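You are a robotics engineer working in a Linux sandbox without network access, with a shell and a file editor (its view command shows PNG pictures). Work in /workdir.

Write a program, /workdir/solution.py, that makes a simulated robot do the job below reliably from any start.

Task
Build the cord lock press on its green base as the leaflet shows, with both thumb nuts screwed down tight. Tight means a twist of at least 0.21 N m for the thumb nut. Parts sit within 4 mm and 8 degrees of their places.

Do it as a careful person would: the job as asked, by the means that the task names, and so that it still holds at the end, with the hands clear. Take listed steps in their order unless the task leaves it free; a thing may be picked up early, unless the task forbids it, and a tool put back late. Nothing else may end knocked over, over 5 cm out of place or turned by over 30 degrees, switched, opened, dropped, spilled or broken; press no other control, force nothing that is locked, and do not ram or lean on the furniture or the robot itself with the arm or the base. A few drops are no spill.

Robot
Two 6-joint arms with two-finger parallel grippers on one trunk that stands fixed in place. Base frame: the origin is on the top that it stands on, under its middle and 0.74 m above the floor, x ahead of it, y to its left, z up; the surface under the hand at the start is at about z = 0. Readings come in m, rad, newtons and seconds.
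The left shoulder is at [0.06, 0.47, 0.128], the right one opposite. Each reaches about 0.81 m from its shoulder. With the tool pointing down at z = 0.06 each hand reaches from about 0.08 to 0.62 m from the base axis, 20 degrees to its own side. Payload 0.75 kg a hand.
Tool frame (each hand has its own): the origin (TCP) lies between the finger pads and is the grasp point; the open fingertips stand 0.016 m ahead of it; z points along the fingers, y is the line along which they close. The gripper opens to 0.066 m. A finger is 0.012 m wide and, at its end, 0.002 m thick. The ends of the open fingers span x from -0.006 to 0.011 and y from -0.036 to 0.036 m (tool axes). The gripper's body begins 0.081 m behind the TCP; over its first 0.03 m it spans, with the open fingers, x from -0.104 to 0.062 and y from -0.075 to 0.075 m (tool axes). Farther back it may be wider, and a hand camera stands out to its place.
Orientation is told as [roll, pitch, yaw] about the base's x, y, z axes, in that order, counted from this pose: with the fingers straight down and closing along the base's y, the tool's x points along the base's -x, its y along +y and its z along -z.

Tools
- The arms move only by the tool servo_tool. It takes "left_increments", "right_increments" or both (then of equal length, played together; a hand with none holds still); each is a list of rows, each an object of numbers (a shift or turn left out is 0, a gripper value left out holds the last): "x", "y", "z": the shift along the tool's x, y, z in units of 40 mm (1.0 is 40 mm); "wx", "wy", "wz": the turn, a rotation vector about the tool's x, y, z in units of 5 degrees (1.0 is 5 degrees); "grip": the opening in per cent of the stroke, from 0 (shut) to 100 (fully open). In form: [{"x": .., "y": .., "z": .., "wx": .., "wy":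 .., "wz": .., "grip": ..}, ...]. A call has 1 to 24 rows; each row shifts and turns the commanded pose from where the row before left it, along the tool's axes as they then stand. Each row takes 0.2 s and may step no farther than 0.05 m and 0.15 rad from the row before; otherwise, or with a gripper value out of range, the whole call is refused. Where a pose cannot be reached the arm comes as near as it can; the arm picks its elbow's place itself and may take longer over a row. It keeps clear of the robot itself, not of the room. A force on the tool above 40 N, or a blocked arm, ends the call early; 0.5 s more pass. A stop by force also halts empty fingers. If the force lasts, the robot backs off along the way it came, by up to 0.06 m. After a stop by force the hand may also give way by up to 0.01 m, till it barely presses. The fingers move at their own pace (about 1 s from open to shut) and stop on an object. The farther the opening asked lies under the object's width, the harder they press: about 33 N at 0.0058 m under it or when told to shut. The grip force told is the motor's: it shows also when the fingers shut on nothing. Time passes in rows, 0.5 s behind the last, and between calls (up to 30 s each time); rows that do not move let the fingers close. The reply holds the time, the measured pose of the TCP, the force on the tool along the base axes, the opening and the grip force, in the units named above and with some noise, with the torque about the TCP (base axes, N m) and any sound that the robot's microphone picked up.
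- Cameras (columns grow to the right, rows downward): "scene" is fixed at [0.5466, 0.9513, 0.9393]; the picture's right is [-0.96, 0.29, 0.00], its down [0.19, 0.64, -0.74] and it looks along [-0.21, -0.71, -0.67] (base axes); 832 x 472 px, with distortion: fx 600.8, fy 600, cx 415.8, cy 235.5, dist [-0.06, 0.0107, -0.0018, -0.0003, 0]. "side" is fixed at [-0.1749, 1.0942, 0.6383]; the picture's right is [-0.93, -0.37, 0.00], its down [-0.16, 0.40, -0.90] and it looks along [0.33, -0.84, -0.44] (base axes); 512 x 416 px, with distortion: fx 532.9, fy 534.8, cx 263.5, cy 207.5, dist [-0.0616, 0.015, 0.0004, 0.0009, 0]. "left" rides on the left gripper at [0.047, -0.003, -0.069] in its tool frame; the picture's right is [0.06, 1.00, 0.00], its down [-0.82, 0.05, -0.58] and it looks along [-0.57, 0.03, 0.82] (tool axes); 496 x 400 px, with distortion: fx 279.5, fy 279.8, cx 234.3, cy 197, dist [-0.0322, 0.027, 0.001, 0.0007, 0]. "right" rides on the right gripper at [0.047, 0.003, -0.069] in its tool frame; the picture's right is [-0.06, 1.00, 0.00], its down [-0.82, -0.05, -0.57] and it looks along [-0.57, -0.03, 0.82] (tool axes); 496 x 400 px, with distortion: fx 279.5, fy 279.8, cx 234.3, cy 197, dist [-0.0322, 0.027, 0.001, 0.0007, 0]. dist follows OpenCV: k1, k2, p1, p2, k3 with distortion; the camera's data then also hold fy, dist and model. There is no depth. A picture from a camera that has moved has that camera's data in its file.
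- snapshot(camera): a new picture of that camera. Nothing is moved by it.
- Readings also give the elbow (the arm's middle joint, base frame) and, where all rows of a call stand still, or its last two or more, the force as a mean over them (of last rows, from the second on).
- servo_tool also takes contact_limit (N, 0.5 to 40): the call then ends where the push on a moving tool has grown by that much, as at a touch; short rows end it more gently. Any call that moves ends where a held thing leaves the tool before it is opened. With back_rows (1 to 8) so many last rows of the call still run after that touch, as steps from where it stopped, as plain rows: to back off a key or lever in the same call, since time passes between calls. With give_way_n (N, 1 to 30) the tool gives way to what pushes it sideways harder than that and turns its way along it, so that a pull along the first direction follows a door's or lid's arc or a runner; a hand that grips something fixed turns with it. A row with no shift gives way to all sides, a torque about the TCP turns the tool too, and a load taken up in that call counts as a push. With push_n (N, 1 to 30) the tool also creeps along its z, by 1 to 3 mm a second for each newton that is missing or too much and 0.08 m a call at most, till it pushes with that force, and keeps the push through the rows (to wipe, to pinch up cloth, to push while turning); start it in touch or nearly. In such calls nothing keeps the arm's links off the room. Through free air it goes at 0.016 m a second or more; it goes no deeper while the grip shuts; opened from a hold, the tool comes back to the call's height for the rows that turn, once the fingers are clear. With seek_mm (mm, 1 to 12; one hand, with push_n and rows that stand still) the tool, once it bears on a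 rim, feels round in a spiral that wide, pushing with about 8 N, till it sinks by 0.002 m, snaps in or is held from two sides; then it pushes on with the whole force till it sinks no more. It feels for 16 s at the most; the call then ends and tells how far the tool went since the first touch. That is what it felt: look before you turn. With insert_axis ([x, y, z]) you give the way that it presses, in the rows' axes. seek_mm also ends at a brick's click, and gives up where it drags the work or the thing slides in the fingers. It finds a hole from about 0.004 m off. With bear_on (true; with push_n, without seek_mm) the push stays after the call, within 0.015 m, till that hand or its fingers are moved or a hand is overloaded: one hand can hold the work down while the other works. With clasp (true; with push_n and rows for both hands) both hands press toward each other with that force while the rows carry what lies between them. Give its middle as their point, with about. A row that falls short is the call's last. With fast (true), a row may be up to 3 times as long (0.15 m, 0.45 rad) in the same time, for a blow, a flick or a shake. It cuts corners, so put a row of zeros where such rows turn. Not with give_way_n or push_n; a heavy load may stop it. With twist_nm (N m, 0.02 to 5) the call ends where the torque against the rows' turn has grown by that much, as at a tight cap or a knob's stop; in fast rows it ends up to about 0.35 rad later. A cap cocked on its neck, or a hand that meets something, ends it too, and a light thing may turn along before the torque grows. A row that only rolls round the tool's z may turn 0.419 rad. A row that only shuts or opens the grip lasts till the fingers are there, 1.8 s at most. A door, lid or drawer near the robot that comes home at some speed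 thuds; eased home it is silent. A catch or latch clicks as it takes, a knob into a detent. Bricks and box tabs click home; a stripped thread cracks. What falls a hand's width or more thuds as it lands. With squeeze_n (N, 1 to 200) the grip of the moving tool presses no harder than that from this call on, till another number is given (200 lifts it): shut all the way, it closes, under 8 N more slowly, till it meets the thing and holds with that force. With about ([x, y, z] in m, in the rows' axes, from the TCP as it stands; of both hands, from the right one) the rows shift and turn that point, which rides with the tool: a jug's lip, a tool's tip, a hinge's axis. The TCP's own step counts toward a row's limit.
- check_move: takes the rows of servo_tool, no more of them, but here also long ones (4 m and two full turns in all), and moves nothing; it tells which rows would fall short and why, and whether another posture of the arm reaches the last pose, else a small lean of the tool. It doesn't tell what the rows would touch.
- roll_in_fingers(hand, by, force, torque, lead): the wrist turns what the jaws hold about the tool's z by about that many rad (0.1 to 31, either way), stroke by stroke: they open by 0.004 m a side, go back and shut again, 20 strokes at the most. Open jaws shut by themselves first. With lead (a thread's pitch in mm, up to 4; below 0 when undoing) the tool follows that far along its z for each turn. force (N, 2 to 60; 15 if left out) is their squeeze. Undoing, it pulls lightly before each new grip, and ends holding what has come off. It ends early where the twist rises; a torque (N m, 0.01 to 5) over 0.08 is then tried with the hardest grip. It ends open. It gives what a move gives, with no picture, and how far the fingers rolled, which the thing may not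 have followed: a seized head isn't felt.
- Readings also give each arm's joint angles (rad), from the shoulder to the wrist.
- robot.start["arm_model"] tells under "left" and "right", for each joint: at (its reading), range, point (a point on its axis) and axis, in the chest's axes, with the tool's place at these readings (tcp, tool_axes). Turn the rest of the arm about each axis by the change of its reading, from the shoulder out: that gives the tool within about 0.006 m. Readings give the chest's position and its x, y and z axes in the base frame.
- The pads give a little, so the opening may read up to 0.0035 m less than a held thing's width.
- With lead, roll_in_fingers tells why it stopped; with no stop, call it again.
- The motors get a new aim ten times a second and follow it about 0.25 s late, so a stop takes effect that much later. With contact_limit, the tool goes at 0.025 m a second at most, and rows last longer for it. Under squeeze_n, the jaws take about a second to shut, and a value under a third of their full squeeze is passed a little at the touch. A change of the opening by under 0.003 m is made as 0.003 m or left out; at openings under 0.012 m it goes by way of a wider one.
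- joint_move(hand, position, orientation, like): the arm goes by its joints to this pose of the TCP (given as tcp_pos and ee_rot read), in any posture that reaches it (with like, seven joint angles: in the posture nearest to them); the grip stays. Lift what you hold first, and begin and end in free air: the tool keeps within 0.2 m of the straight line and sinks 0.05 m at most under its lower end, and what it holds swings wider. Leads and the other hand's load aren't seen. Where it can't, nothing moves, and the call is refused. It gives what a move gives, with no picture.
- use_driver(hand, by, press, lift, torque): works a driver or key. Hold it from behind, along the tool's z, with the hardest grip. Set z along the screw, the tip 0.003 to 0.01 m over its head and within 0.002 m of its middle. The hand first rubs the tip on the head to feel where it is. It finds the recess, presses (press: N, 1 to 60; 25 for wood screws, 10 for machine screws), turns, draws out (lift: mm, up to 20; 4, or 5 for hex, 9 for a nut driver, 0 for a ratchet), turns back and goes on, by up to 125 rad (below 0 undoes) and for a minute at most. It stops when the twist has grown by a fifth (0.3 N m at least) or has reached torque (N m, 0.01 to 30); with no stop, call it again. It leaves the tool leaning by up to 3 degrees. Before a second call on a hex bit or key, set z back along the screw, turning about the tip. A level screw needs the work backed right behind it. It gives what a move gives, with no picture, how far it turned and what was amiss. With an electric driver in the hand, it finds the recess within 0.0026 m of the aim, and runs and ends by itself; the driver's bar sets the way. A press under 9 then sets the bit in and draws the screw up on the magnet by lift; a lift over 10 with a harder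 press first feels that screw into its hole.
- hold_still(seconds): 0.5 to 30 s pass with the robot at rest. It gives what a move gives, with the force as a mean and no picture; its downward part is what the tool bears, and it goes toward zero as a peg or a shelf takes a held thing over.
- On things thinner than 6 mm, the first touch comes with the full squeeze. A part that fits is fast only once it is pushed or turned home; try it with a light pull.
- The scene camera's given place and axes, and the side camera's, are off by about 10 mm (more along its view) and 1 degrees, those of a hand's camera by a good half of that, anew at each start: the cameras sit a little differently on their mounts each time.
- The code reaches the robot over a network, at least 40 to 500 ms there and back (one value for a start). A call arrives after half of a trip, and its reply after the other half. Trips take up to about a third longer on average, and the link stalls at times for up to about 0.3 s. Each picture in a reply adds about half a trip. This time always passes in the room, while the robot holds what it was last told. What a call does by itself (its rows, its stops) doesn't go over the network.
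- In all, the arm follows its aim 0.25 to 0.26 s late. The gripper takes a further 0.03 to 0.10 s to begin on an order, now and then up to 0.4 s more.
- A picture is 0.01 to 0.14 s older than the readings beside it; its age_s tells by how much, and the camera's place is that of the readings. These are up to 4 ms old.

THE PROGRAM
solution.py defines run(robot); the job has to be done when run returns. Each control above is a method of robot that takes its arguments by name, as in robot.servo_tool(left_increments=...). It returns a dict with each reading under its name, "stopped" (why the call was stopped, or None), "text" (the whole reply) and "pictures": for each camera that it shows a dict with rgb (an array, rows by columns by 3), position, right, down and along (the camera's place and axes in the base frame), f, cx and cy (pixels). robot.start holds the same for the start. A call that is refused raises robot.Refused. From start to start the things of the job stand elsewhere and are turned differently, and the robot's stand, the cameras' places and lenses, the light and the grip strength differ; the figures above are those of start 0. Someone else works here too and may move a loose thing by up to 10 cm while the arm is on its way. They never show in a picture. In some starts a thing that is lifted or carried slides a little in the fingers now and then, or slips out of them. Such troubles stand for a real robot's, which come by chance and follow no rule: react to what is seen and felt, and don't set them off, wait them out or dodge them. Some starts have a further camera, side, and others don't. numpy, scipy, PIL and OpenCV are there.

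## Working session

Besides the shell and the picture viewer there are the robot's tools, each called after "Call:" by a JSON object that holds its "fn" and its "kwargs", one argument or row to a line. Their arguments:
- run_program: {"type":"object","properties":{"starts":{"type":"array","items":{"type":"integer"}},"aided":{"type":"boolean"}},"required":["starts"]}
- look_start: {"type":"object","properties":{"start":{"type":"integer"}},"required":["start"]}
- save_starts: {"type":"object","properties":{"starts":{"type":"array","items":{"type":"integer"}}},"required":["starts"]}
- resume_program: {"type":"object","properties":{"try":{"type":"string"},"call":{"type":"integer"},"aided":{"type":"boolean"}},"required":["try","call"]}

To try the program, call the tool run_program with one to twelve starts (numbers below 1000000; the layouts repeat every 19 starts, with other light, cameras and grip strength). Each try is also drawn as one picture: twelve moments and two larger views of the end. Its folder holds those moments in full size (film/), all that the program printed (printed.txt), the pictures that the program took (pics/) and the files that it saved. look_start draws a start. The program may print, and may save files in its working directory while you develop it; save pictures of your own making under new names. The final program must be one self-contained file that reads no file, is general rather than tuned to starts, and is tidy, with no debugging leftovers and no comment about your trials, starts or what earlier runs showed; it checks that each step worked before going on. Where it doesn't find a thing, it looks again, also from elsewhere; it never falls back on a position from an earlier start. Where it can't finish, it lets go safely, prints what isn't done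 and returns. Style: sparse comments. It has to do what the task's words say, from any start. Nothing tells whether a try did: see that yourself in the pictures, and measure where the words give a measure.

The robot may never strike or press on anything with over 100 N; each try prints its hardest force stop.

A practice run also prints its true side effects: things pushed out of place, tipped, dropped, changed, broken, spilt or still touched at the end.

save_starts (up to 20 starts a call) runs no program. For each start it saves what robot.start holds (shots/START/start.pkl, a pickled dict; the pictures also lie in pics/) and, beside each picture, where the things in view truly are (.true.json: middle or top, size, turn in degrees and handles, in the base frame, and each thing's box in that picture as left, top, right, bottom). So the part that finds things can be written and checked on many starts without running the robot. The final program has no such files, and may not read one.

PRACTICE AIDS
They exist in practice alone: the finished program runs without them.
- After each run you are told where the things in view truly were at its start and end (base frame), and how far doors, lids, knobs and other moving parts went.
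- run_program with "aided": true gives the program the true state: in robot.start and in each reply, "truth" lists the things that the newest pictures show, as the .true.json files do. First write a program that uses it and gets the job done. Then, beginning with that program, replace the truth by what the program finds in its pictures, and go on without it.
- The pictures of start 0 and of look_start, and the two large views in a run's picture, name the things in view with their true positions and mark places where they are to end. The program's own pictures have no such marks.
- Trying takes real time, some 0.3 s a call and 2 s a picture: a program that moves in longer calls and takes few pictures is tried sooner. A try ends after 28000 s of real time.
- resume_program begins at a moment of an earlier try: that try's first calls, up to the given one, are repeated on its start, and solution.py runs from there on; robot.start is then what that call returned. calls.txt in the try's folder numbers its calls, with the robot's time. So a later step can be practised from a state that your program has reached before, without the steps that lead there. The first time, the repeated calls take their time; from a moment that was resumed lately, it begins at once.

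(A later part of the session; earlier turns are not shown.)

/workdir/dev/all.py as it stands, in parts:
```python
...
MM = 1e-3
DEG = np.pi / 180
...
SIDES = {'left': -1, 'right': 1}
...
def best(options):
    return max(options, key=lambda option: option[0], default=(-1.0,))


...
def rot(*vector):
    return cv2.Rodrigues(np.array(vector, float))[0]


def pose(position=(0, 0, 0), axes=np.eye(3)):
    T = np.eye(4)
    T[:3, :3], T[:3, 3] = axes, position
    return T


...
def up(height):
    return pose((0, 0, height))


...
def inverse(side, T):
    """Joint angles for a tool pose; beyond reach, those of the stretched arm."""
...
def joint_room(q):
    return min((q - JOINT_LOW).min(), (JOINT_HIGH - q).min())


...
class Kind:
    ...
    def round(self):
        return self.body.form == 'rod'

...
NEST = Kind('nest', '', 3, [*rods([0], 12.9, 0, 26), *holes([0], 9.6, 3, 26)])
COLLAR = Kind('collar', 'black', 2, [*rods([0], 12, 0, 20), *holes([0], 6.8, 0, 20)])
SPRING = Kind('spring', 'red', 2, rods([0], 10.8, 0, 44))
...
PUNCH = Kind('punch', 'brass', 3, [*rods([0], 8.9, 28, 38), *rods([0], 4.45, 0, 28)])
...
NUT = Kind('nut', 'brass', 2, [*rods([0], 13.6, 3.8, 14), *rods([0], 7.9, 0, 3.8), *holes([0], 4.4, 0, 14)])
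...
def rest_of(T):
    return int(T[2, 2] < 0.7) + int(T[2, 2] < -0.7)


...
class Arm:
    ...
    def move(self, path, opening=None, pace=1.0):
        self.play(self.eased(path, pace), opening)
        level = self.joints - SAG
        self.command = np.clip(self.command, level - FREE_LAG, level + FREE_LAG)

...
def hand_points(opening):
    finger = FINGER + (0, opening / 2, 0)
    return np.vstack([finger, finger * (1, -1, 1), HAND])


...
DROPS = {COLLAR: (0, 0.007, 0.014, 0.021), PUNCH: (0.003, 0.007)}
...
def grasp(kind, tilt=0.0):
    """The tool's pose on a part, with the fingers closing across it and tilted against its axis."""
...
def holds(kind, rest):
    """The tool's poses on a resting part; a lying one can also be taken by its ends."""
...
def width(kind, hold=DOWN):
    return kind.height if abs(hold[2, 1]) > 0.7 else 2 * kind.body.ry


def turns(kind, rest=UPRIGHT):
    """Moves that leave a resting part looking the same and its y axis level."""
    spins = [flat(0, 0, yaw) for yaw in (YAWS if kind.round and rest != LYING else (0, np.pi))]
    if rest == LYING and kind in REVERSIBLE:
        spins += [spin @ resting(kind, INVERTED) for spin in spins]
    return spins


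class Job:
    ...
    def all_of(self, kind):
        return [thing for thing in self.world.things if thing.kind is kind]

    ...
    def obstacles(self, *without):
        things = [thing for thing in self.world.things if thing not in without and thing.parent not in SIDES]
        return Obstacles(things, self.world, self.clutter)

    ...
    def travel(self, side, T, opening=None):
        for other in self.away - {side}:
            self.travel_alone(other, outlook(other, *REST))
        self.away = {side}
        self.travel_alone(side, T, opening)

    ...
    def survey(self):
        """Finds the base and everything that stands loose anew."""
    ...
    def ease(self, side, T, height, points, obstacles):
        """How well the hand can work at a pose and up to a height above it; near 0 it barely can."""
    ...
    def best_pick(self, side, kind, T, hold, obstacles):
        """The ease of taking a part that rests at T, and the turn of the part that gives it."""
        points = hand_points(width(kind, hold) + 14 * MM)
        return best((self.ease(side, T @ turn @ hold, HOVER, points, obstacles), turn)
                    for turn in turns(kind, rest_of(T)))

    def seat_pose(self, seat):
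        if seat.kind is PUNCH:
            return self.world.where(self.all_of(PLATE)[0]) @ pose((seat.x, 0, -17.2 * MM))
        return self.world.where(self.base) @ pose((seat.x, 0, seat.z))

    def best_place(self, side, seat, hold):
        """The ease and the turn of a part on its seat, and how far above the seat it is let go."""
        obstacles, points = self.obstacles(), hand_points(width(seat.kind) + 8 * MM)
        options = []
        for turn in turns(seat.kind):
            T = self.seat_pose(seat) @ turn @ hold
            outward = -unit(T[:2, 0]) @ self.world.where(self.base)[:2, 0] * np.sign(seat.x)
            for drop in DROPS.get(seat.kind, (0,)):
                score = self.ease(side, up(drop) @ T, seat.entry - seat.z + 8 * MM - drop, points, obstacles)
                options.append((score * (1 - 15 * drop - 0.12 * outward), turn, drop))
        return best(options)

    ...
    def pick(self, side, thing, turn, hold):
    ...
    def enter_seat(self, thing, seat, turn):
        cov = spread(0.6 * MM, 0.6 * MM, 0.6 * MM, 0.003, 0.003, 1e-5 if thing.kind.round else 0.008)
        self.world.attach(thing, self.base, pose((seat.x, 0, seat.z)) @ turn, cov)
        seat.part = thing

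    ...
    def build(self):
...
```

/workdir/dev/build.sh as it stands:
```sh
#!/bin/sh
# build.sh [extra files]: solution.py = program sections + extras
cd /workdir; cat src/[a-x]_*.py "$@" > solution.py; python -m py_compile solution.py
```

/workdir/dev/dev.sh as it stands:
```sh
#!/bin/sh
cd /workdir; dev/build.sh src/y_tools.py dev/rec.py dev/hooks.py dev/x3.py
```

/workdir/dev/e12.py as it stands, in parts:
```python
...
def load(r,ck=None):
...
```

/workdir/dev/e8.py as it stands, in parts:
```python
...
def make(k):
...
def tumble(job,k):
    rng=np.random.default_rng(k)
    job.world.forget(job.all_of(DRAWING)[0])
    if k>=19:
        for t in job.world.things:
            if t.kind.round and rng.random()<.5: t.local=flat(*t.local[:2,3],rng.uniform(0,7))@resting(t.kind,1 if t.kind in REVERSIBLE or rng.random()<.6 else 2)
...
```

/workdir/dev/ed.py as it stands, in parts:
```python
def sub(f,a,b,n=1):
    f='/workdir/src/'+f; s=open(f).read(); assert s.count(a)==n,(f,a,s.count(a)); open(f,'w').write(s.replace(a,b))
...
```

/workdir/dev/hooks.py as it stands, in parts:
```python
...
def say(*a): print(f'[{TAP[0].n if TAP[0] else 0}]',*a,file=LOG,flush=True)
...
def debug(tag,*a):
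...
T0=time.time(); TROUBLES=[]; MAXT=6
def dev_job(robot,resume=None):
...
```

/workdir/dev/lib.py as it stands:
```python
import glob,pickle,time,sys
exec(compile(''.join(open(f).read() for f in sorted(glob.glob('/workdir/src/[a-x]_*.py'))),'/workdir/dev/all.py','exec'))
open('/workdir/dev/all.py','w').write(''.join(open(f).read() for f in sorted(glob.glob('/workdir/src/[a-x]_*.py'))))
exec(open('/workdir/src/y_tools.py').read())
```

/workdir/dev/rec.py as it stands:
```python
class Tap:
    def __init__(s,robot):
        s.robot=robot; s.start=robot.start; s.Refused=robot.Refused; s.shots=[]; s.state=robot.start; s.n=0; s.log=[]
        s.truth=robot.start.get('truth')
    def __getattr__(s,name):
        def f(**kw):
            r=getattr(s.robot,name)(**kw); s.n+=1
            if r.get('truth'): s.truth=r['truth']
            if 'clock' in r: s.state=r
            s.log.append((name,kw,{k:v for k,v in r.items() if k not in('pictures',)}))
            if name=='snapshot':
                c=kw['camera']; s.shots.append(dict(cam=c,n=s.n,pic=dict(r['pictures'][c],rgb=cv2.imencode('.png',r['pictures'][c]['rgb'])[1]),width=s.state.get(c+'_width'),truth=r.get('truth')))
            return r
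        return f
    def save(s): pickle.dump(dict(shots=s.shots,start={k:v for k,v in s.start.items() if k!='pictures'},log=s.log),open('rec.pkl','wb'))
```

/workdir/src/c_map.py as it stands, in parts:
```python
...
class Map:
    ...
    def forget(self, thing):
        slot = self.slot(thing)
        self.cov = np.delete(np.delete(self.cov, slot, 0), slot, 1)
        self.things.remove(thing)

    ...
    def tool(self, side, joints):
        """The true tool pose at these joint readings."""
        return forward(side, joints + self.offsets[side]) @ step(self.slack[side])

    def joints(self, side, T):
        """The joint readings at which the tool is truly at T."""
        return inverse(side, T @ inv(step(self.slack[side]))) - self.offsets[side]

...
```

View /workdir/start0/pics/000_scene.png

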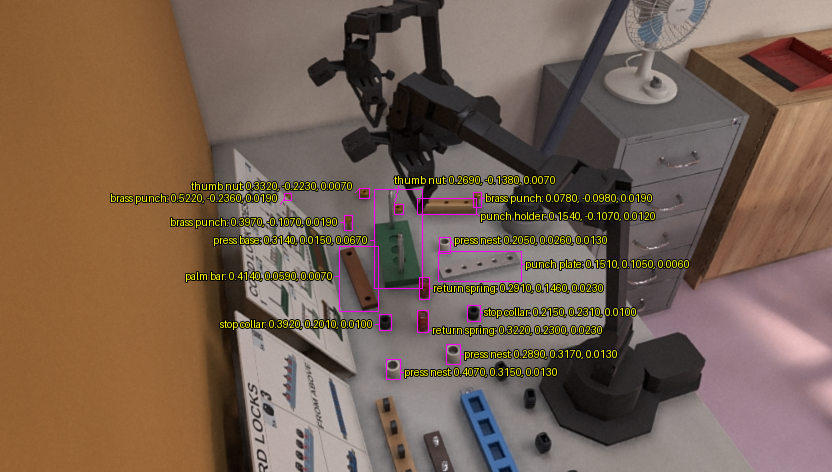

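```bash
cd /workdir; cat dev/e8.py dev/x6.py dev/ed.py dev/drops.py; cat runs/017_start14/printed.txt | tail -30
```

```text
from lib import *
class R: pass
def make(k):
    R.start=pickle.load(open(f'/workdir/shots/{k}/start.pkl','rb')); job=Job(R)
    L=open('/workdir/dev/lay.txt').read().split('== ')[k+1].splitlines()[1:]
    for l in L:
        n=l.split('[')[0].strip(); c=eval('['+l.split('[')[1].split(']')[0]+']'); yaw=float(l.split(']')[2].split()[0])
        if n=='press base': job.base.local=flat(c[0],c[1],yaw*DEG)
        elif n in NAMES: job.world.add(NAMES[n],flat(c[0],c[1],yaw*DEG),np.eye(6))
    bar=job.all_of(BAR)[0].local; job.world.add(DRAWING,flat(max(bar[0,3]+.05,.47)+.024,bar[1,3]-.07,-np.pi/2)@DRAWING_POSE,np.eye(6))
    return job
def tumble(job,k):
    rng=np.random.default_rng(k)
    job.world.forget(job.all_of(DRAWING)[0])
    if k>=19:
        for t in job.world.things:
            if t.kind.round and rng.random()<.5: t.local=flat(*t.local[:2,3],rng.uniform(0,7))@resting(t.kind,1 if t.kind in REVERSIBLE or rng.random()<.6 else 2)
if __name__=='__main__':
  for k in map(int,sys.argv[1:]):
    job=make(k%19); tumble(job,k); t0=time.time(); out=[]; st={}
    def pick(side,thing,turn,hold): st.update(hold=hold,sc=job.ease(side,thing.local@turn@hold,HOVER,hand_points(width(thing.kind,hold)+.014),job.obstacles(thing)))
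    def place(side,thing,seat):
        sc,turn,drop=job.best_place(side,seat,st['hold'])[:3]; tilt=tilt_of(st['hold'])/DEG
        q=inverse(side,job.seat_pose(seat)@turn@st['hold'])
        out.append(f'{side[0]}{tilt:.0f}'+(f'd{drop*1e3:.0f}' if drop else '')+(f'({st["sc"]:.1f},{sc:.1f})' if min(sc,st['sc'])<.45 else '')+(f'e{q[2]:.2f}' if q[2]<.65 else ''))
        job.enter_seat(thing,seat,turn)
    def put_down(side,thing):
        sc,*spot=job.best_spot(side,thing,st['hold']); out.append(f"[{side[0]}{tilt_of(st['hold'])/DEG:.0f}{'E'*(width(thing.kind,st['hold'])!=width(thing.kind))}:{st['sc']:.1f}>{'ULI'[rest_of(spot[0])]}]" if spot else 'NOSPOT'); thing.local=spot[0]
    job.pick,job.place,job.put_down=pick,place,put_down
    for _ in range(50):
        e=[s for s in job.seats if not s.part]
        if not e: break
        try: job.advance(e[0].kind)
        except Exception as x: out.append(repr(x)); break
    print(k,*out,'%.0fs'%(time.time()-t0),flush=True)
def run(robot):
    job=dev_job(robot); rng=np.random.default_rng(int(abs(robot.start['left_tcp_pos'][0])*1e6))
    try:
        job.survey(); debug('checkpoint',job)
        for thing in [t for t in job.world.things if t.kind.round]:
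            k=thing.kind
            sc,side,hold=best((s,side,h) for side in SIDES for s,h in [job.best_pick(side,k,thing.local,0.0,job.obstacles(thing))])
            if sc<.3: continue
            try:
                job.pick(side,thing,hold); arm=job.arms[side]
                T=job.tool(side); h=rng.uniform(0,.09); a=rng.uniform(0,7); tl=rng.choice([0,0,.3,.7])
                A=up(h)@T@pose(axes=rot(0,-tl,0)); B=pose((.04*np.cos(a),.04*np.sin(a),.01))@A
                if joint_room(inverse(side,A))<0 or joint_room(inverse(side,B))<0: A=T; B=up(.03)@T
                job.travel(side,A); arm.move([job.world.joints(side,B)],width(k)+.02,pace=.4); say('DROP',k.name,A[:3,3],tl)
            except Trouble as e: say('TROUBLE',e)
            job.world.forget(thing)
        views=job.tour(); debug('checkpoint',job)
        seen={}
        for sh in TAP[0].shots[-20:]:
            for t in sh['truth'] or []:
                if t['name'] in NAMES: seen[(t['name'],*np.round(t['centre'],2))]=t
        for t in sorted(seen.values(),key=lambda t:t['name']): say('REST',t['name'],t['centre'],t['yaw'],t.get('tilt'))
    except Exception: say(traceback.format_exc())
    TAP[0].save()
def sub(f,a,b,n=1):
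    f='/workdir/src/'+f; s=open(f).read(); assert s.count(a)==n,(f,a,s.count(a)); open(f,'w').write(s.replace(a,b))
def between(f,a,b,new):
    f='/workdir/src/'+f; s=open(f).read(); i=s.index(a); j=s.index(b,i) if b else len(s); open(f,'w').write(s[:i]+new+s[j:])
A,B,C,D,E_,F,G='a_geom.py b_vision.py c_map.py d_find.py e_arm.py f_room.py g_job.py'.split()
import sys,re,glob,pickle
for d in sorted(sum((glob.glob(f'/workdir/runs/{a}*') for a in sys.argv[1:]),[])):
    L=open(d+'/log.txt').read().splitlines(); rec=None
    for i,l in enumerate(L):
        if 'left the tool' in l and 'TROUBLE' in l:
            n=int(l[1:l.index(']')]); side='left' if 'the left' in l else 'right'; rec=rec or pickle.load(open(d+'/rec.pkl','rb'))
            pk=[x for x in L[:i] if ' pick ' in x][-1]; n0=int(L[0][1:L[0].index(']')])
            prev=[r for nm,kw,r in rec['log'][:n-1] if 'clock' in r][-1]; r=rec['log'][n-1][2]
            print(d[-11:],pk[:48],'from',prev[side+'_tcp_pos'],'at',r[side+'_tcp_pos'])
```

```bash
cd /workdir; export OMP_NUM_THREADS=1; grep -n "def ease" -A 32 dev/src_v1/g_job.py | head -70; dev/dev.sh; cd dev; (python e8.py 0 1 2 3 &  python e8.py 19 ; wait)
```

```text
208:    def ease(self, side, T, height, points, obstacles):
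209-        """How well the hand can work at a pose and up to a height above it; below 0 it cannot."""
210-        joints = np.array([inverse(side, up(h) @ T) for h in (0, height)])
211-        room = min(map(joint_room, joints))
212-        if room < 0 or np.abs(joints[0] - joints[1]).max() > 1.5:
213-            return -1.0
214-        clear = obstacles.clearance(apply(T, points))
215-        if clear < 2 * MM:
216-            return -1.0 + 10 * max(clear, -0.02)
217-        clear = (clear + obstacles.clearance(apply(up(8 * MM) @ T, points))) / 2
218-        failures = sum(hand == side and norm(gap(T, B) / np.repeat([0.02, 0.3], 3)) < 1 for hand, B in self.failed)
219-        return (min(clear / 0.012, 1.0) * min(0.5 + room / 0.5, 1.0) + clear) * 0.6 ** failures
220-
221-    def best_pick(self, side, kind, T, tilt, obstacles):
222-        """The ease and the tool's pose on a part that stands at T."""
223-        points = hand_points(width(kind) + 14 * MM)
224-        grasps = [grasp(kind, yaw, tilt) for yaw in turns(kind)]
225-        return best((self.ease(side, T @ hold, HOVER, points, obstacles), hold) for hold in grasps)
226-
227-    def seat_pose(self, seat):
228-        if seat.kind is PUNCH:
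229-            return self.world.where(self.all_of(PLATE)[0]) @ pose((seat.x, 0, -17.2 * MM))
230-        return self.world.where(self.base) @ pose((seat.x, 0, seat.z))
231-
232-    def best_place(self, side, seat, hold):
233-        """The ease and the turn of a part on its seat, and how far above the seat it is let go."""
234-        obstacles, points = self.obstacles(), hand_points(width(seat.kind) + 8 * MM)
235-        options = []
236-        for yaw in turns(seat.kind):
237-            T = self.seat_pose(seat) @ flat(0, 0, yaw) @ hold
238-            outward = -unit(T[:2, 0]) @ self.world.where(self.base)[:2, 0] * np.sign(seat.x)
239-            for drop in DROPS.get(seat.kind, (0,)):
240-                score = self.ease(side, up(drop) @ T, seat.entry - seat.z + 8 * MM - drop, points, obstacles)
0 l0 l20 l20 l10d14 l10d14 l0 l20 l0 r0d7 l10d7 r10d7 r30 r0 [r0:1.1>U] l0 10s
19 l0 [l145:1.1>L] [l145:1.1>L] [l55:1.1>U] l20 [l55:1.1>U] l20 l10d14 l45d14 l0 l20 l0 r0d7 [r135:1.1>L] l35d7 Trouble('no hand can bring a punch to its place') 14s
1 l0 l20 l10 l10d14 r30d7 l0 l30 r0 l0d7 r0d7 r0d7 r10 r0 [r0:1.1>U] l0 8s
2 r0 l20 r20 r10d14 l10d14 l0 l30 r0 r0d7 r0d7 r0d7 r20 r0 [r0:1.1>U] l0 9s
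3 r0 r20 r20 l10d14 r10d14 r0 l10 l20 r0d7 r0d7 r10d7 [r0:0.3>U] r0 r0 r0 5s
```

```bash
cd /workdir/dev; export OMP_NUM_THREADS=1; cat > e14.py <<'E'
from e8 import *
job=make(0); tumble(job,0)
for seat in job.seats:
    if seat.kind in(COLLAR,PUNCH):
        for tilt in (0,10,20,30,35,45,55):
            hold=grasp(seat.kind,tilt*DEG); o=job.obstacles(); pts=hand_points(width(seat.kind)+8*MM)
            print(seat.kind.name,seat.x,tilt,[[round(max(job.ease(side,up(d)@job.seat_pose(seat)@t@hold,seat.entry-seat.z+.008-d,pts,o) for t in turns(seat.kind)),2) for d in DROPS[seat.kind]] for side in SIDES])
    job.enter_seat([t for t in job.all_of(seat.kind) if t.parent is None][0],seat,np.eye(4))
E
python e14.py | sed 's/np.float64//g'
```

```text
collar -0.07200000000000001 0 [[-1.0, -1.0, -1.0, -1.0], [(0.39), (0.6), (0.82), (0.91)]]
collar -0.07200000000000001 10 [[(0.28), (0.54), (0.77), (0.78)], [(0.32), (0.62), (0.9), (0.9)]]
collar -0.07200000000000001 20 [[(0.52), (0.77), (0.9), (0.9)], [(0.52), (0.77), (0.9), (0.9)]]
collar -0.07200000000000001 30 [[(0.77), (0.91), (0.91), (0.91)], [(0.77), (0.91), (0.91), (0.91)]]
collar -0.07200000000000001 35 [[(0.63), (0.9), (0.9), (0.9)], [(0.63), (0.9), (0.9), (0.9)]]
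collar -0.07200000000000001 45 [[(0.62), (0.9), (0.9), (0.9)], [(0.62), (0.9), (0.9), (0.9)]]
collar -0.07200000000000001 55 [[(0.32), (0.57), (0.82), (0.9)], [(0.62), (0.9), (0.9), (0.9)]]
collar 0.07200000000000001 0 [[(0.39), (0.6), (0.82), (0.91)], [-1.0, -1.0, -1.0, -1.0]]
collar 0.07200000000000001 10 [[(0.32), (0.62), (0.9), (0.9)], [-1.0, -1.0, -1.0, -1.0]]
collar 0.07200000000000001 20 [[(0.52), (0.77), (0.9), (0.9)], [(0.5), (0.73), (0.86), (0.86)]]
collar 0.07200000000000001 30 [[(0.77), (0.91), (0.91), (0.91)], [(0.77), (0.91), (0.91), (0.91)]]
collar 0.07200000000000001 35 [[(0.63), (0.9), (0.9), (0.9)], [(0.63), (0.9), (0.9), (0.9)]]
collar 0.07200000000000001 45 [[(0.62), (0.9), (0.9), (0.9)], [(0.5), (0.8), (0.9), (0.9)]]
collar 0.07200000000000001 55 [[(0.62), (0.9), (0.9), (0.9)], [(0.04), (0.57), (0.82), (0.9)]]
punch -0.036000000000000004 0 [[(0.67), (0.92)], [(0.78), (1.07)]]
punch -0.036000000000000004 10 [[(0.77), (1.07)], [(0.77), (1.07)]]
punch -0.036000000000000004 20 [[(0.76), (1.07)], [(0.76), (1.07)]]
punch -0.036000000000000004 30 [[(0.76), (1.07)], [(0.76), (0.99)]]
punch -0.036000000000000004 35 [[(0.05), (0.86)], [(0.05), (0.81)]]
punch -0.036000000000000004 45 [[(0.05), (0.84)], [(0.05), (0.81)]]
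punch -0.036000000000000004 55 [[(0.05), (0.84)], [(0.05), (0.83)]]
punch 0.0 0 [[(0.78), (1.07)], [(0.73), (1.0)]]
punch 0.0 10 [[(0.77), (1.07)], [(0.77), (1.07)]]
punch 0.0 20 [[(0.76), (1.07)], [(0.76), (1.07)]]
punch 0.0 30 [[(0.76), (1.07)], [(0.76), (1.07)]]
punch 0.0 35 [[(0.05), (0.86)], [(0.05), (0.86)]]
punch 0.0 45 [[(0.05), (0.84)], [(0.05), (0.82)]]
punch 0.0 55 [[(0.05), (0.81)], [(0.05), (0.8)]]
punch 0.036000000000000004 0 [[(0.78), (1.07)], [-1.0, -1.0]]
punch 0.036000000000000004 10 [[(0.77), (1.07)], [(0.75), (1.04)]]
punch 0.036000000000000004 20 [[(0.76), (1.07)], [(0.76), (1.07)]]
punch 0.036000000000000004 30 [[(0.76), (1.04)], [(0.76), (1.07)]]
punch 0.036000000000000004 35 [[(0.05), (0.84)], [(0.05), (0.86)]]
punch 0.036000000000000004 45 [[(0.05), (0.8)], [(0.05), (0.84)]]
punch 0.036000000000000004 55 [[(0.05), (0.74)], [(0.05), (0.84)]]
```

```bash
cd /workdir/dev; export OMP_NUM_THREADS=1; python - <<'E'
from ed import *
sub(G,"""                options.append((score * (1 - 15 * drop - 0.12 * outward), turn, drop))
""","""                options.append((score * (1 - 25 * drop - 0.12 * outward), turn, drop))
                if score > 0.55:
                    break
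""")
E
./dev.sh; cat > e14.py <<'E'
from e8 import *
job=make(0); tumble(job,19)
for t in job.all_of(PUNCH):
    print(t.local[:3,3],rest_of(t.local),t.local[:3,2])
    for side in SIDES: print([round(float(job.best_pick(side,PUNCH,t.local,h,job.obstacles(t))[0]),2) for h in holds(PUNCH,rest_of(t.local))])
E
python e14.py;  (python e8.py 0 1 2 3 &  python e8.py 4 5 6 7 ; wait)
```

```text
[ 0.06 -0.1   0.  ] 1 [0.97 0.19 0.16]
[-0.01, -0.01, -0.01, -0.01, -0.02, -0.01, -0.01, -0.01, -0.02, -0.01, -0.1, -0.08, -1.0, -0.09, -1.0, -1.0]
[-0.01, -0.01, -0.01, -0.01, -0.02, -0.01, -0.01, -0.01, -0.02, -0.01, -0.1, -1.0, -0.1, -1.0, -0.09, -1.0]
[ 0.4  -0.11  0.04] 2 [-0.  0. -1.]
[0.9, 0.34, 0.04, 0.8, -1.0]
[1.09, 1.09, 1.09, 1.09, 1.09]
[ 0.52 -0.24  0.  ] 0 [ 0. -0.  1.]
[-1.0, -1.0, -1.0, -1.0, -1.0]
[1.09, 1.09, 1.09, 1.09, 1.09]
4 l0 l20 r20 l30 r30 l0 r0 l0 r0d3 r0d3 r0d3 l10 r0 r0 4s
5 l0 l20 l20 l30 l20d7 l0 l10 r0 r0d3 r0d3 l10d3 r0 r0 r0 4s
0 l0 l20 l20 l30 l30 l0 l20 l0 r0d3 l0d3 r0d3 r30 r0 [r0:1.1>U] l0 8s
6 l10 l20 l10 l30 l30 l0 r20 r0 r0d3 r0d3 r10d3 r20 r0 [r0:1.1>U] l0 8s
1 l0 l20 l10 l30 r30 l0 l30 r0 l0d3 r0d3 r0d7 r10 r0 [r0:1.1>U] l0 8s
7 r0 l30 r30 l30 r30 r0 l10 r0 r0d3 r0d3 r0d7 r0 r0 r0e0.61 3s
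2 r0 l20 r20 l30 l30 l0 l30 r0 r0d3 r0d3 r0d7 r20 r0 [r0:1.1>U] l0 8s
3 r0 r20 r20 l30 r30 r0 l10 l20 r0d3 r0d3 r10d3 [r0:0.3>U] r0 r0 r0 5s
```

```bash
cd /workdir/dev; cat > x6.py <<'E'
MAXT=9
def run(robot):
    job=dev_job(robot); rng=np.random.default_rng(int(abs(robot.start['left_tcp_pos'][0]+robot.start['right_tcp_pos'][1])*1e6))
    try:
        job.survey(); debug('checkpoint',job)
        kinds=list(rng.permutation([NEST,COLLAR,SPRING,PUNCH,NUT]))[:4]
        for k in kinds:
            thing=rng.choice(job.all_of(k)); hold=grasp(k)
            sc,side,turn=best((s,side,h) for side in SIDES for s,h in [job.best_pick(side,k,thing.local,hold,job.obstacles(thing))])
            if sc<.3: continue
            try:
                job.pick(side,thing,turn,hold); arm=job.arms[side]
                T=job.tool(side); h=rng.uniform(0,.06); a=rng.uniform(0,7); tl=rng.choice([0,.3,.5,.7])
                A=up(h)@T@pose(axes=rot(0,-tl,0)); B=pose((.04*np.cos(a),.04*np.sin(a),.01))@A
                if joint_room(inverse(side,A))<0 or joint_room(inverse(side,B))<0: A=T; B=up(.03)@T
                job.travel(side,A); arm.move([job.world.joints(side,B)],width(k)+.02,pace=.4); say('DROP',k.name,A[:3,3],tl)
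            except Trouble as e: say('TROUBLE',e)
            job.world.forget(thing)
        debug('checkpoint',job)
        job.build()
    except Exception: say(traceback.format_exc())
    say('END',sum(bool(s.part) for s in job.seats),[s.tight for s in job.seats[-2:]],'troubles',len(TROUBLES),'t=%.0f real=%.0f cpu=%.0f'%(job.link.state['clock'],time.time()-T0,time.process_time()))
    TAP[0].save()
E
cd ..; dev/build.sh src/y_tools.py dev/rec.py dev/hooks.py dev/x6.py
```

```text
(no output)
```

Call:
{"fn": "run_program", "kwargs": {
  "starts": [19,20,22,23,24,25],
  "aided": true
}}

```text
start 19: the simulator could not run this start; take another

start 20: the simulator could not run this start; take another

start 22: the simulator could not run this start; take another

start 23: the simulator could not run this start; take another

start 24: the simulator could not run this start; take another

start 25: the simulator could not run this start; take another
```

```bash
cd /workdir; ls -t runs | head -8; d=$(ls -td runs/* | head -1); ls -la $d; tail -5 $d/printed.txt $d/log.txt; df -h /workdir /tmp | cat; du -sh runs; free -g
```

```text
019_start23
019_start24
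019_start19
019_start25
019_start22
019_start20
018_start16
018_start17
total 132
drwxr-xr-x  6 agent agent  4096 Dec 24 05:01 .
drwxr-xr-x 49 agent agent  4096 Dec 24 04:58 ..
drwxr-xr-x  2 agent agent 12288 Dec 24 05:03 .link
drwxr-xr-x  2 agent agent  4096 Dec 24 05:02 ck
-rw-r--r--  1 agent agent  4705 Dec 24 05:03 log.txt
drwxr-xr-x  2 agent agent  4096 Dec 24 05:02 ov
drwxr-xr-x  2 agent agent  4096 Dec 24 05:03 pics
-rw-r--r--  1 agent agent     0 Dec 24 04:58 printed.txt
-rw-r--r--  1 agent agent 92712 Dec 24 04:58 solution.py
Filesystem      Size  Used Avail Use% Mounted on
/dev/vda        252G  3.7G   78G   5% /
/dev/vda        252G  3.7G   78G   5% /
2.2G	runs
               total        used        free      shared  buff/cache   available
Mem:               3           0           3           0           0           3
Swap:              0           0           0tail: option used in invalid context -- 5
```

```bash
cd /workdir; for d in runs/019_*; do echo "== $d"; ls -lt --time-style=full-iso $d/.link | head -4 | cut -c24-; tail -n 3 $d/log.txt | cut -c1-200; ls -l --time-style=full-iso $d/log.txt | cut -c24-; cat $d/printed.txt | tail -n 5; done; ps aux --sort=-rss | head -8 | cut -c1-200; dmesg 2>/dev/null | tail -n 10; uptime; free -m
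```

```text
== runs/019_start19

t   64 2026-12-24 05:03:17.675319539 +0000 call147
t 1349 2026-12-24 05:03:16.097949886 +0000 call146
t   64 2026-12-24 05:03:15.175594537 +0000 call145
[147] review empty nest 0.4065 -151.1763
[147] review empty nest 0.4123 -158.8609
[147] review empty nest 0.4802 -121.4052
t 3104 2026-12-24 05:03:28.627593933 +0000 runs/019_start19/log.txt
== runs/019_start20

t   64 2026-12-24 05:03:01.333731222 +0000 call150
t 1360 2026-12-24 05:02:59.830930072 +0000 call149
t   64 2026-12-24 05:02:59.004798280 +0000 call148
[150] review empty nest 0.4031 -164.109
[150] review empty nest 0.2727 -258.668
[150] review empty nest 0.2963 -211.4318
t 3341 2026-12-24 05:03:07.067594901 +0000 runs/019_start20/log.txt
== runs/019_start22

t   64 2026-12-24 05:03:10.589210239 +0000 call147
t 1350 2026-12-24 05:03:08.773265181 +0000 call146
t   64 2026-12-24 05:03:07.955135868 +0000 call145
[147] review empty nest 0.3948 -158.5627
[147] review empty nest 0.353 -177.8501
[147] review empty nest 0.3759 -161.5014
t 3434 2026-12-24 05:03:17.075594452 +0000 runs/019_start22/log.txt
== runs/019_start23

t   64 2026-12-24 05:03:25.175155104 +0000 call156
t 1360 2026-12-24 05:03:23.600784657 +0000 call155
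t   64 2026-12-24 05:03:22.796260804 +0000 call154
[156] review empty nest 0.3453 -121.577
[156] review empty nest 0.4004 -104.9467
[156] review empty nest 0.3964 -99.4668
t 4705 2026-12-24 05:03:41.155593370 +0000 runs/019_start23/log.txt
== runs/019_start24

t   64 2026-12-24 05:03:28.543530881 +0000 call160
t 1353 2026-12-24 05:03:26.581638543 +0000 call159
t   64 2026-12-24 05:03:25.510285722 +0000 call158
[160] review empty nest 0.3421 -119.8881
[160] review empty nest 0.3501 -141.1921
[160] review empty nest 0.3371 -178.5413
t 3479 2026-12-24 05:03:45.183593190 +0000 runs/019_start24/log.txt
== runs/019_start25

t   64 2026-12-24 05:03:35.303436594 +0000 call161
t 1352 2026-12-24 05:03:33.503157001 +0000 call160
t   64 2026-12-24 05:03:32.599325743 +0000 call159
[161] review empty nest 0.4679 -120.7847
[161] review empty nest 0.3652 -209.8736
[161] review empty nest 0.2948 -213.329
t 3386 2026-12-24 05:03:51.547592904 +0000 runs/019_start25/log.txt
USER       PID %CPU %MEM    VSZ   RSS TTY      STAT START   TIME COMMAND
root         1  0.3  0.3  65804 13504 ?        S<Ll Dec23   1:49 /process_api --firecracker-init --addr 0.0.0.0:2024 --max-ws-buffer-size 32768 --block-local-connections --log-vsock-port 5002 --contro
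agent     5751  0.0  0.1   7112  4228 ?        R    06:55   0:00 ps aux --sort=-rss
agent      446  0.0  0.0   6016  3536 ?        Ss   Dec23   0:00 bash /dev/fd/3
agent     5753  0.0  0.0   7696  3400 ?        S    06:55   0:00 cut -c1-200
agent     5752  0.0  0.0   7696  3328 ?        S    06:55   0:00 head -8
agent     5694  0.0  0.0   6016  3272 ?        S    06:55   0:00 bash /dev/fd/3
 06:55:36 up  8:42,  0 users,  load average: 6.77, 14.14, 14.03
               total        used        free      shared  buff/cache   available
Mem:            3984         326        3698          13         166        3658
Swap:              0           0           0
```

```bash
cd /workdir/dev; cat e12.py lib.py; ls ../runs/019_start19/ck ../runs/018_start16/ck; ls ../runs/019_start19/pics | tail -n 4; du -sh ../runs/019_start19/.link
```

```text
from lib import *
import os
exec(open('/workdir/dev/hooks.py').read().split("LOG=open")[0]+"KINDS={k.name:k for k in list(NAMES.values())+[DRAWING]}\n"+'def thaw'+open('/workdir/dev/hooks.py').read().split('def thaw')[1].split('def truth_of')[0])
def load(r,ck=None):
    cks=sorted(int(f[:-4]) for f in os.listdir(f'/workdir/runs/{r}/ck')); n=ck or cks[-1]
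    V,_=load_views(f'/workdir/runs/{r}/rec.pkl'); V0=V[:20]; V=[v for v in V if v.n<=n][-20:]
    job=thaw(pickle.load(open(f'/workdir/runs/{r}/ck/{n}.pkl','rb')),None); job.tour=lambda:V
    w=thaw(pickle.load(open(f'/workdir/runs/{r}/ck/{cks[0]}.pkl','rb')),None).world; [(w.aim(v),v.block_fingers(w.mount[v.side])) for v in V0]; job.scenery=Scenery(V0,[t for t in w.things if t.kind in PARTS]); job.__dict__.setdefault('failed',[])
    seen={}
    for v in V:
        for t in v.truth or []:
            if t['name'] in NAMES: seen[(t['name'],*np.round(t['centre'],2))]=t
    return job,V,list(seen.values())
def describe(kind,T):
    a=T[:3,2]; return f"{'ULI'[rest_of(T)]}"+(f"{np.arctan2(a[1],a[0])/DEG:.0f}" if rest_of(T)==LYING else '')
if __name__=='__main__':
  for r in sys.argv[1:]:
    job,V,truth=load(r); DBG.clear(); t0=time.time(); job.survey(); print('==',r,'%.0fs'%(time.time()-t0),'kept',[float(a[2]) for a in DBG if a[0]=='kept'])
    for a in DBG:
        if a[0]!='rated': continue
        _,kind,T,opts=a; top=max(o[1] for o in opts); opts=[(o[0],o[2],o[1]) for o in sorted(opts,key=lambda o:-o[0]+1e3*(o[1]<=top-.15))]; sp,B,s=opts[0]; c=middle_of(kind,B)
        m=[t for t in truth if norm(np.array(t['centre'])-c)<.012]
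        alt=[(o[0],describe(kind,o[1])) for o in opts if o[1][:3,2]@B[:3,2]<.9 and not(kind in REVERSIBLE and o[1][:3,2]@B[:3,2]<-.9)][:1]
        ok=m and NAMES[m[0]['name']] is kind
        if (s>.62 and not ok) or (ok and (kind is NEST or s<.62 or rest_of(B)!=round(m[0]['tilt']/90))): print(f' {kind.name} {c[:2]} {s:.2f} {sp:.0f} {describe(kind,B)} alt',*[f'{x:.0f} {y}' for x,y in alt],'|',*[f"{t['name'].split()[1]} {t['tilt']} {t['yaw']} e{norm(np.array(t['centre'])-c)*1e3:.0f}" for t in m])
    for t in truth:
        if NAMES[t['name']].round and t['centre'][2]<.026 and not any(th.kind is NAMES[t['name']] and norm(middle_of(th.kind,job.world.where(th))-t['centre'])<.012 for th in job.world.things): print('  MISSED',t['name'],t['centre'],t['tilt'])
import glob,pickle,time,sys
exec(compile(''.join(open(f).read() for f in sorted(glob.glob('/workdir/src/[a-x]_*.py'))),'/workdir/dev/all.py','exec'))
open('/workdir/dev/all.py','w').write(''.join(open(f).read() for f in sorted(glob.glob('/workdir/src/[a-x]_*.py'))))
exec(open('/workdir/src/y_tools.py').read())
../runs/018_start16/ck:
292.pkl
42.pkl

../runs/019_start19/ck:
42.pkl
99.pkl
scenery.pk
172_right.json
172_right.png
174_right.json
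174_right.png
1.2M	../runs/019_start19/.link
```

```bash
cd /workdir/dev; export OMP_NUM_THREADS=1; cat > e15.py <<'E'
from e12 import *
import resource,cProfile,pstats
job,V,truth=load('018_start16'); job.close_ups=lambda *a:[]; job.away=set()
def rss(): return resource.getrusage(0).ru_maxrss//1024
print('loaded',rss()); t0=time.time(); p=cProfile.Profile(); p.enable(); job.survey(); p.disable(); print('survey',rss(),'MB',time.time()-t0,'s',len(job.world.things))
pstats.Stats(p).sort_stats('cumtime').print_stats(28)
E
timeout 550 python e15.py | cut -c1-150 | grep -v '^$'
```

```text
loaded 190
survey 589 MB 164.65342807769775 s 16
         64977729 function calls (64254598 primitive calls) in 164.533 seconds
   Ordered by: cumulative time
   List reduced from 342 to 28 due to restriction <28>
   ncalls  tottime  percall  cumtime  percall filename:lineno(function)
        1    0.001    0.001  164.653  164.653 /workdir/dev/all.py:1456(survey)
        1    0.000    0.000  156.850  156.850 /workdir/dev/all.py:1498(discover)
        1    0.001    0.001  156.814  156.814 /workdir/dev/all.py:937(candidates)
      800    0.021    0.000  145.734    0.182 /workdir/dev/all.py:884(try_guess)
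     8696    0.135    0.000  145.389    0.017 /workdir/dev/all.py:721(match)
       49    0.007    0.000  144.619    2.951 /workdir/dev/all.py:920(best_guess)
     8696    2.105    0.000  128.493    0.015 /workdir/dev/all.py:504(run)
     4160    0.174    0.000   82.318    0.020 /workdir/dev/all.py:725(measure)
      803    0.016    0.000   67.525    0.084 /workdir/dev/all.py:874(rate)
     5339    0.010    0.000   66.588    0.012 /workdir/dev/all.py:877(<genexpr>)
     3272   17.128    0.005   62.226    0.019 /workdir/dev/all.py:475(coarse)
    34298    1.009    0.000   37.364    0.001 /workdir/dev/all.py:434(contour)
   146017    0.695    0.000   33.509    0.000 /workdir/dev/all.py:300(sample)
   146017   23.493    0.000   23.493    0.000 {remap}
    84729    1.907    0.000   17.725    0.000 /workdir/dev/all.py:250(hidden)
    10547    0.172    0.000   16.590    0.002 /workdir/dev/all.py:697(sensitivity)
    41748    0.477    0.000   16.469    0.000 /workdir/dev/all.py:426(clear)
   302841    1.879    0.000   15.713    0.000 /workdir/dev/all.py:266(span)
    41748    3.092    0.000   14.269    0.000 /workdir/dev/all.py:218(outline)
    10547    0.202    0.000   13.917    0.001 /workdir/dev/all.py:124(jacobian)
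   339761    8.637    0.000   13.614    0.000 /workdir/dev/all.py:328(pixels)
       12    0.102    0.009   13.332    1.111 /workdir/dev/all.py:830(hints)
    46040    1.121    0.000   11.785    0.000 /workdir/dev/all.py:337(motion)
      440    0.078    0.000   11.623    0.026 /workdir/dev/all.py:777(evidence)
  2329007   10.708    0.000   10.708    0.000 {method 'reduce' of 'numpy.ufunc' objects}
    25602    3.800    0.000    9.625    0.000 /workdir/dev/all.py:389(search)
   556872    9.341    0.000    9.341    0.000 {method 'astype' of 'numpy.ndarray' objects}
   254744    5.626    0.000    8.520    0.000 /workdir/dev/all.py:259(tube)
```

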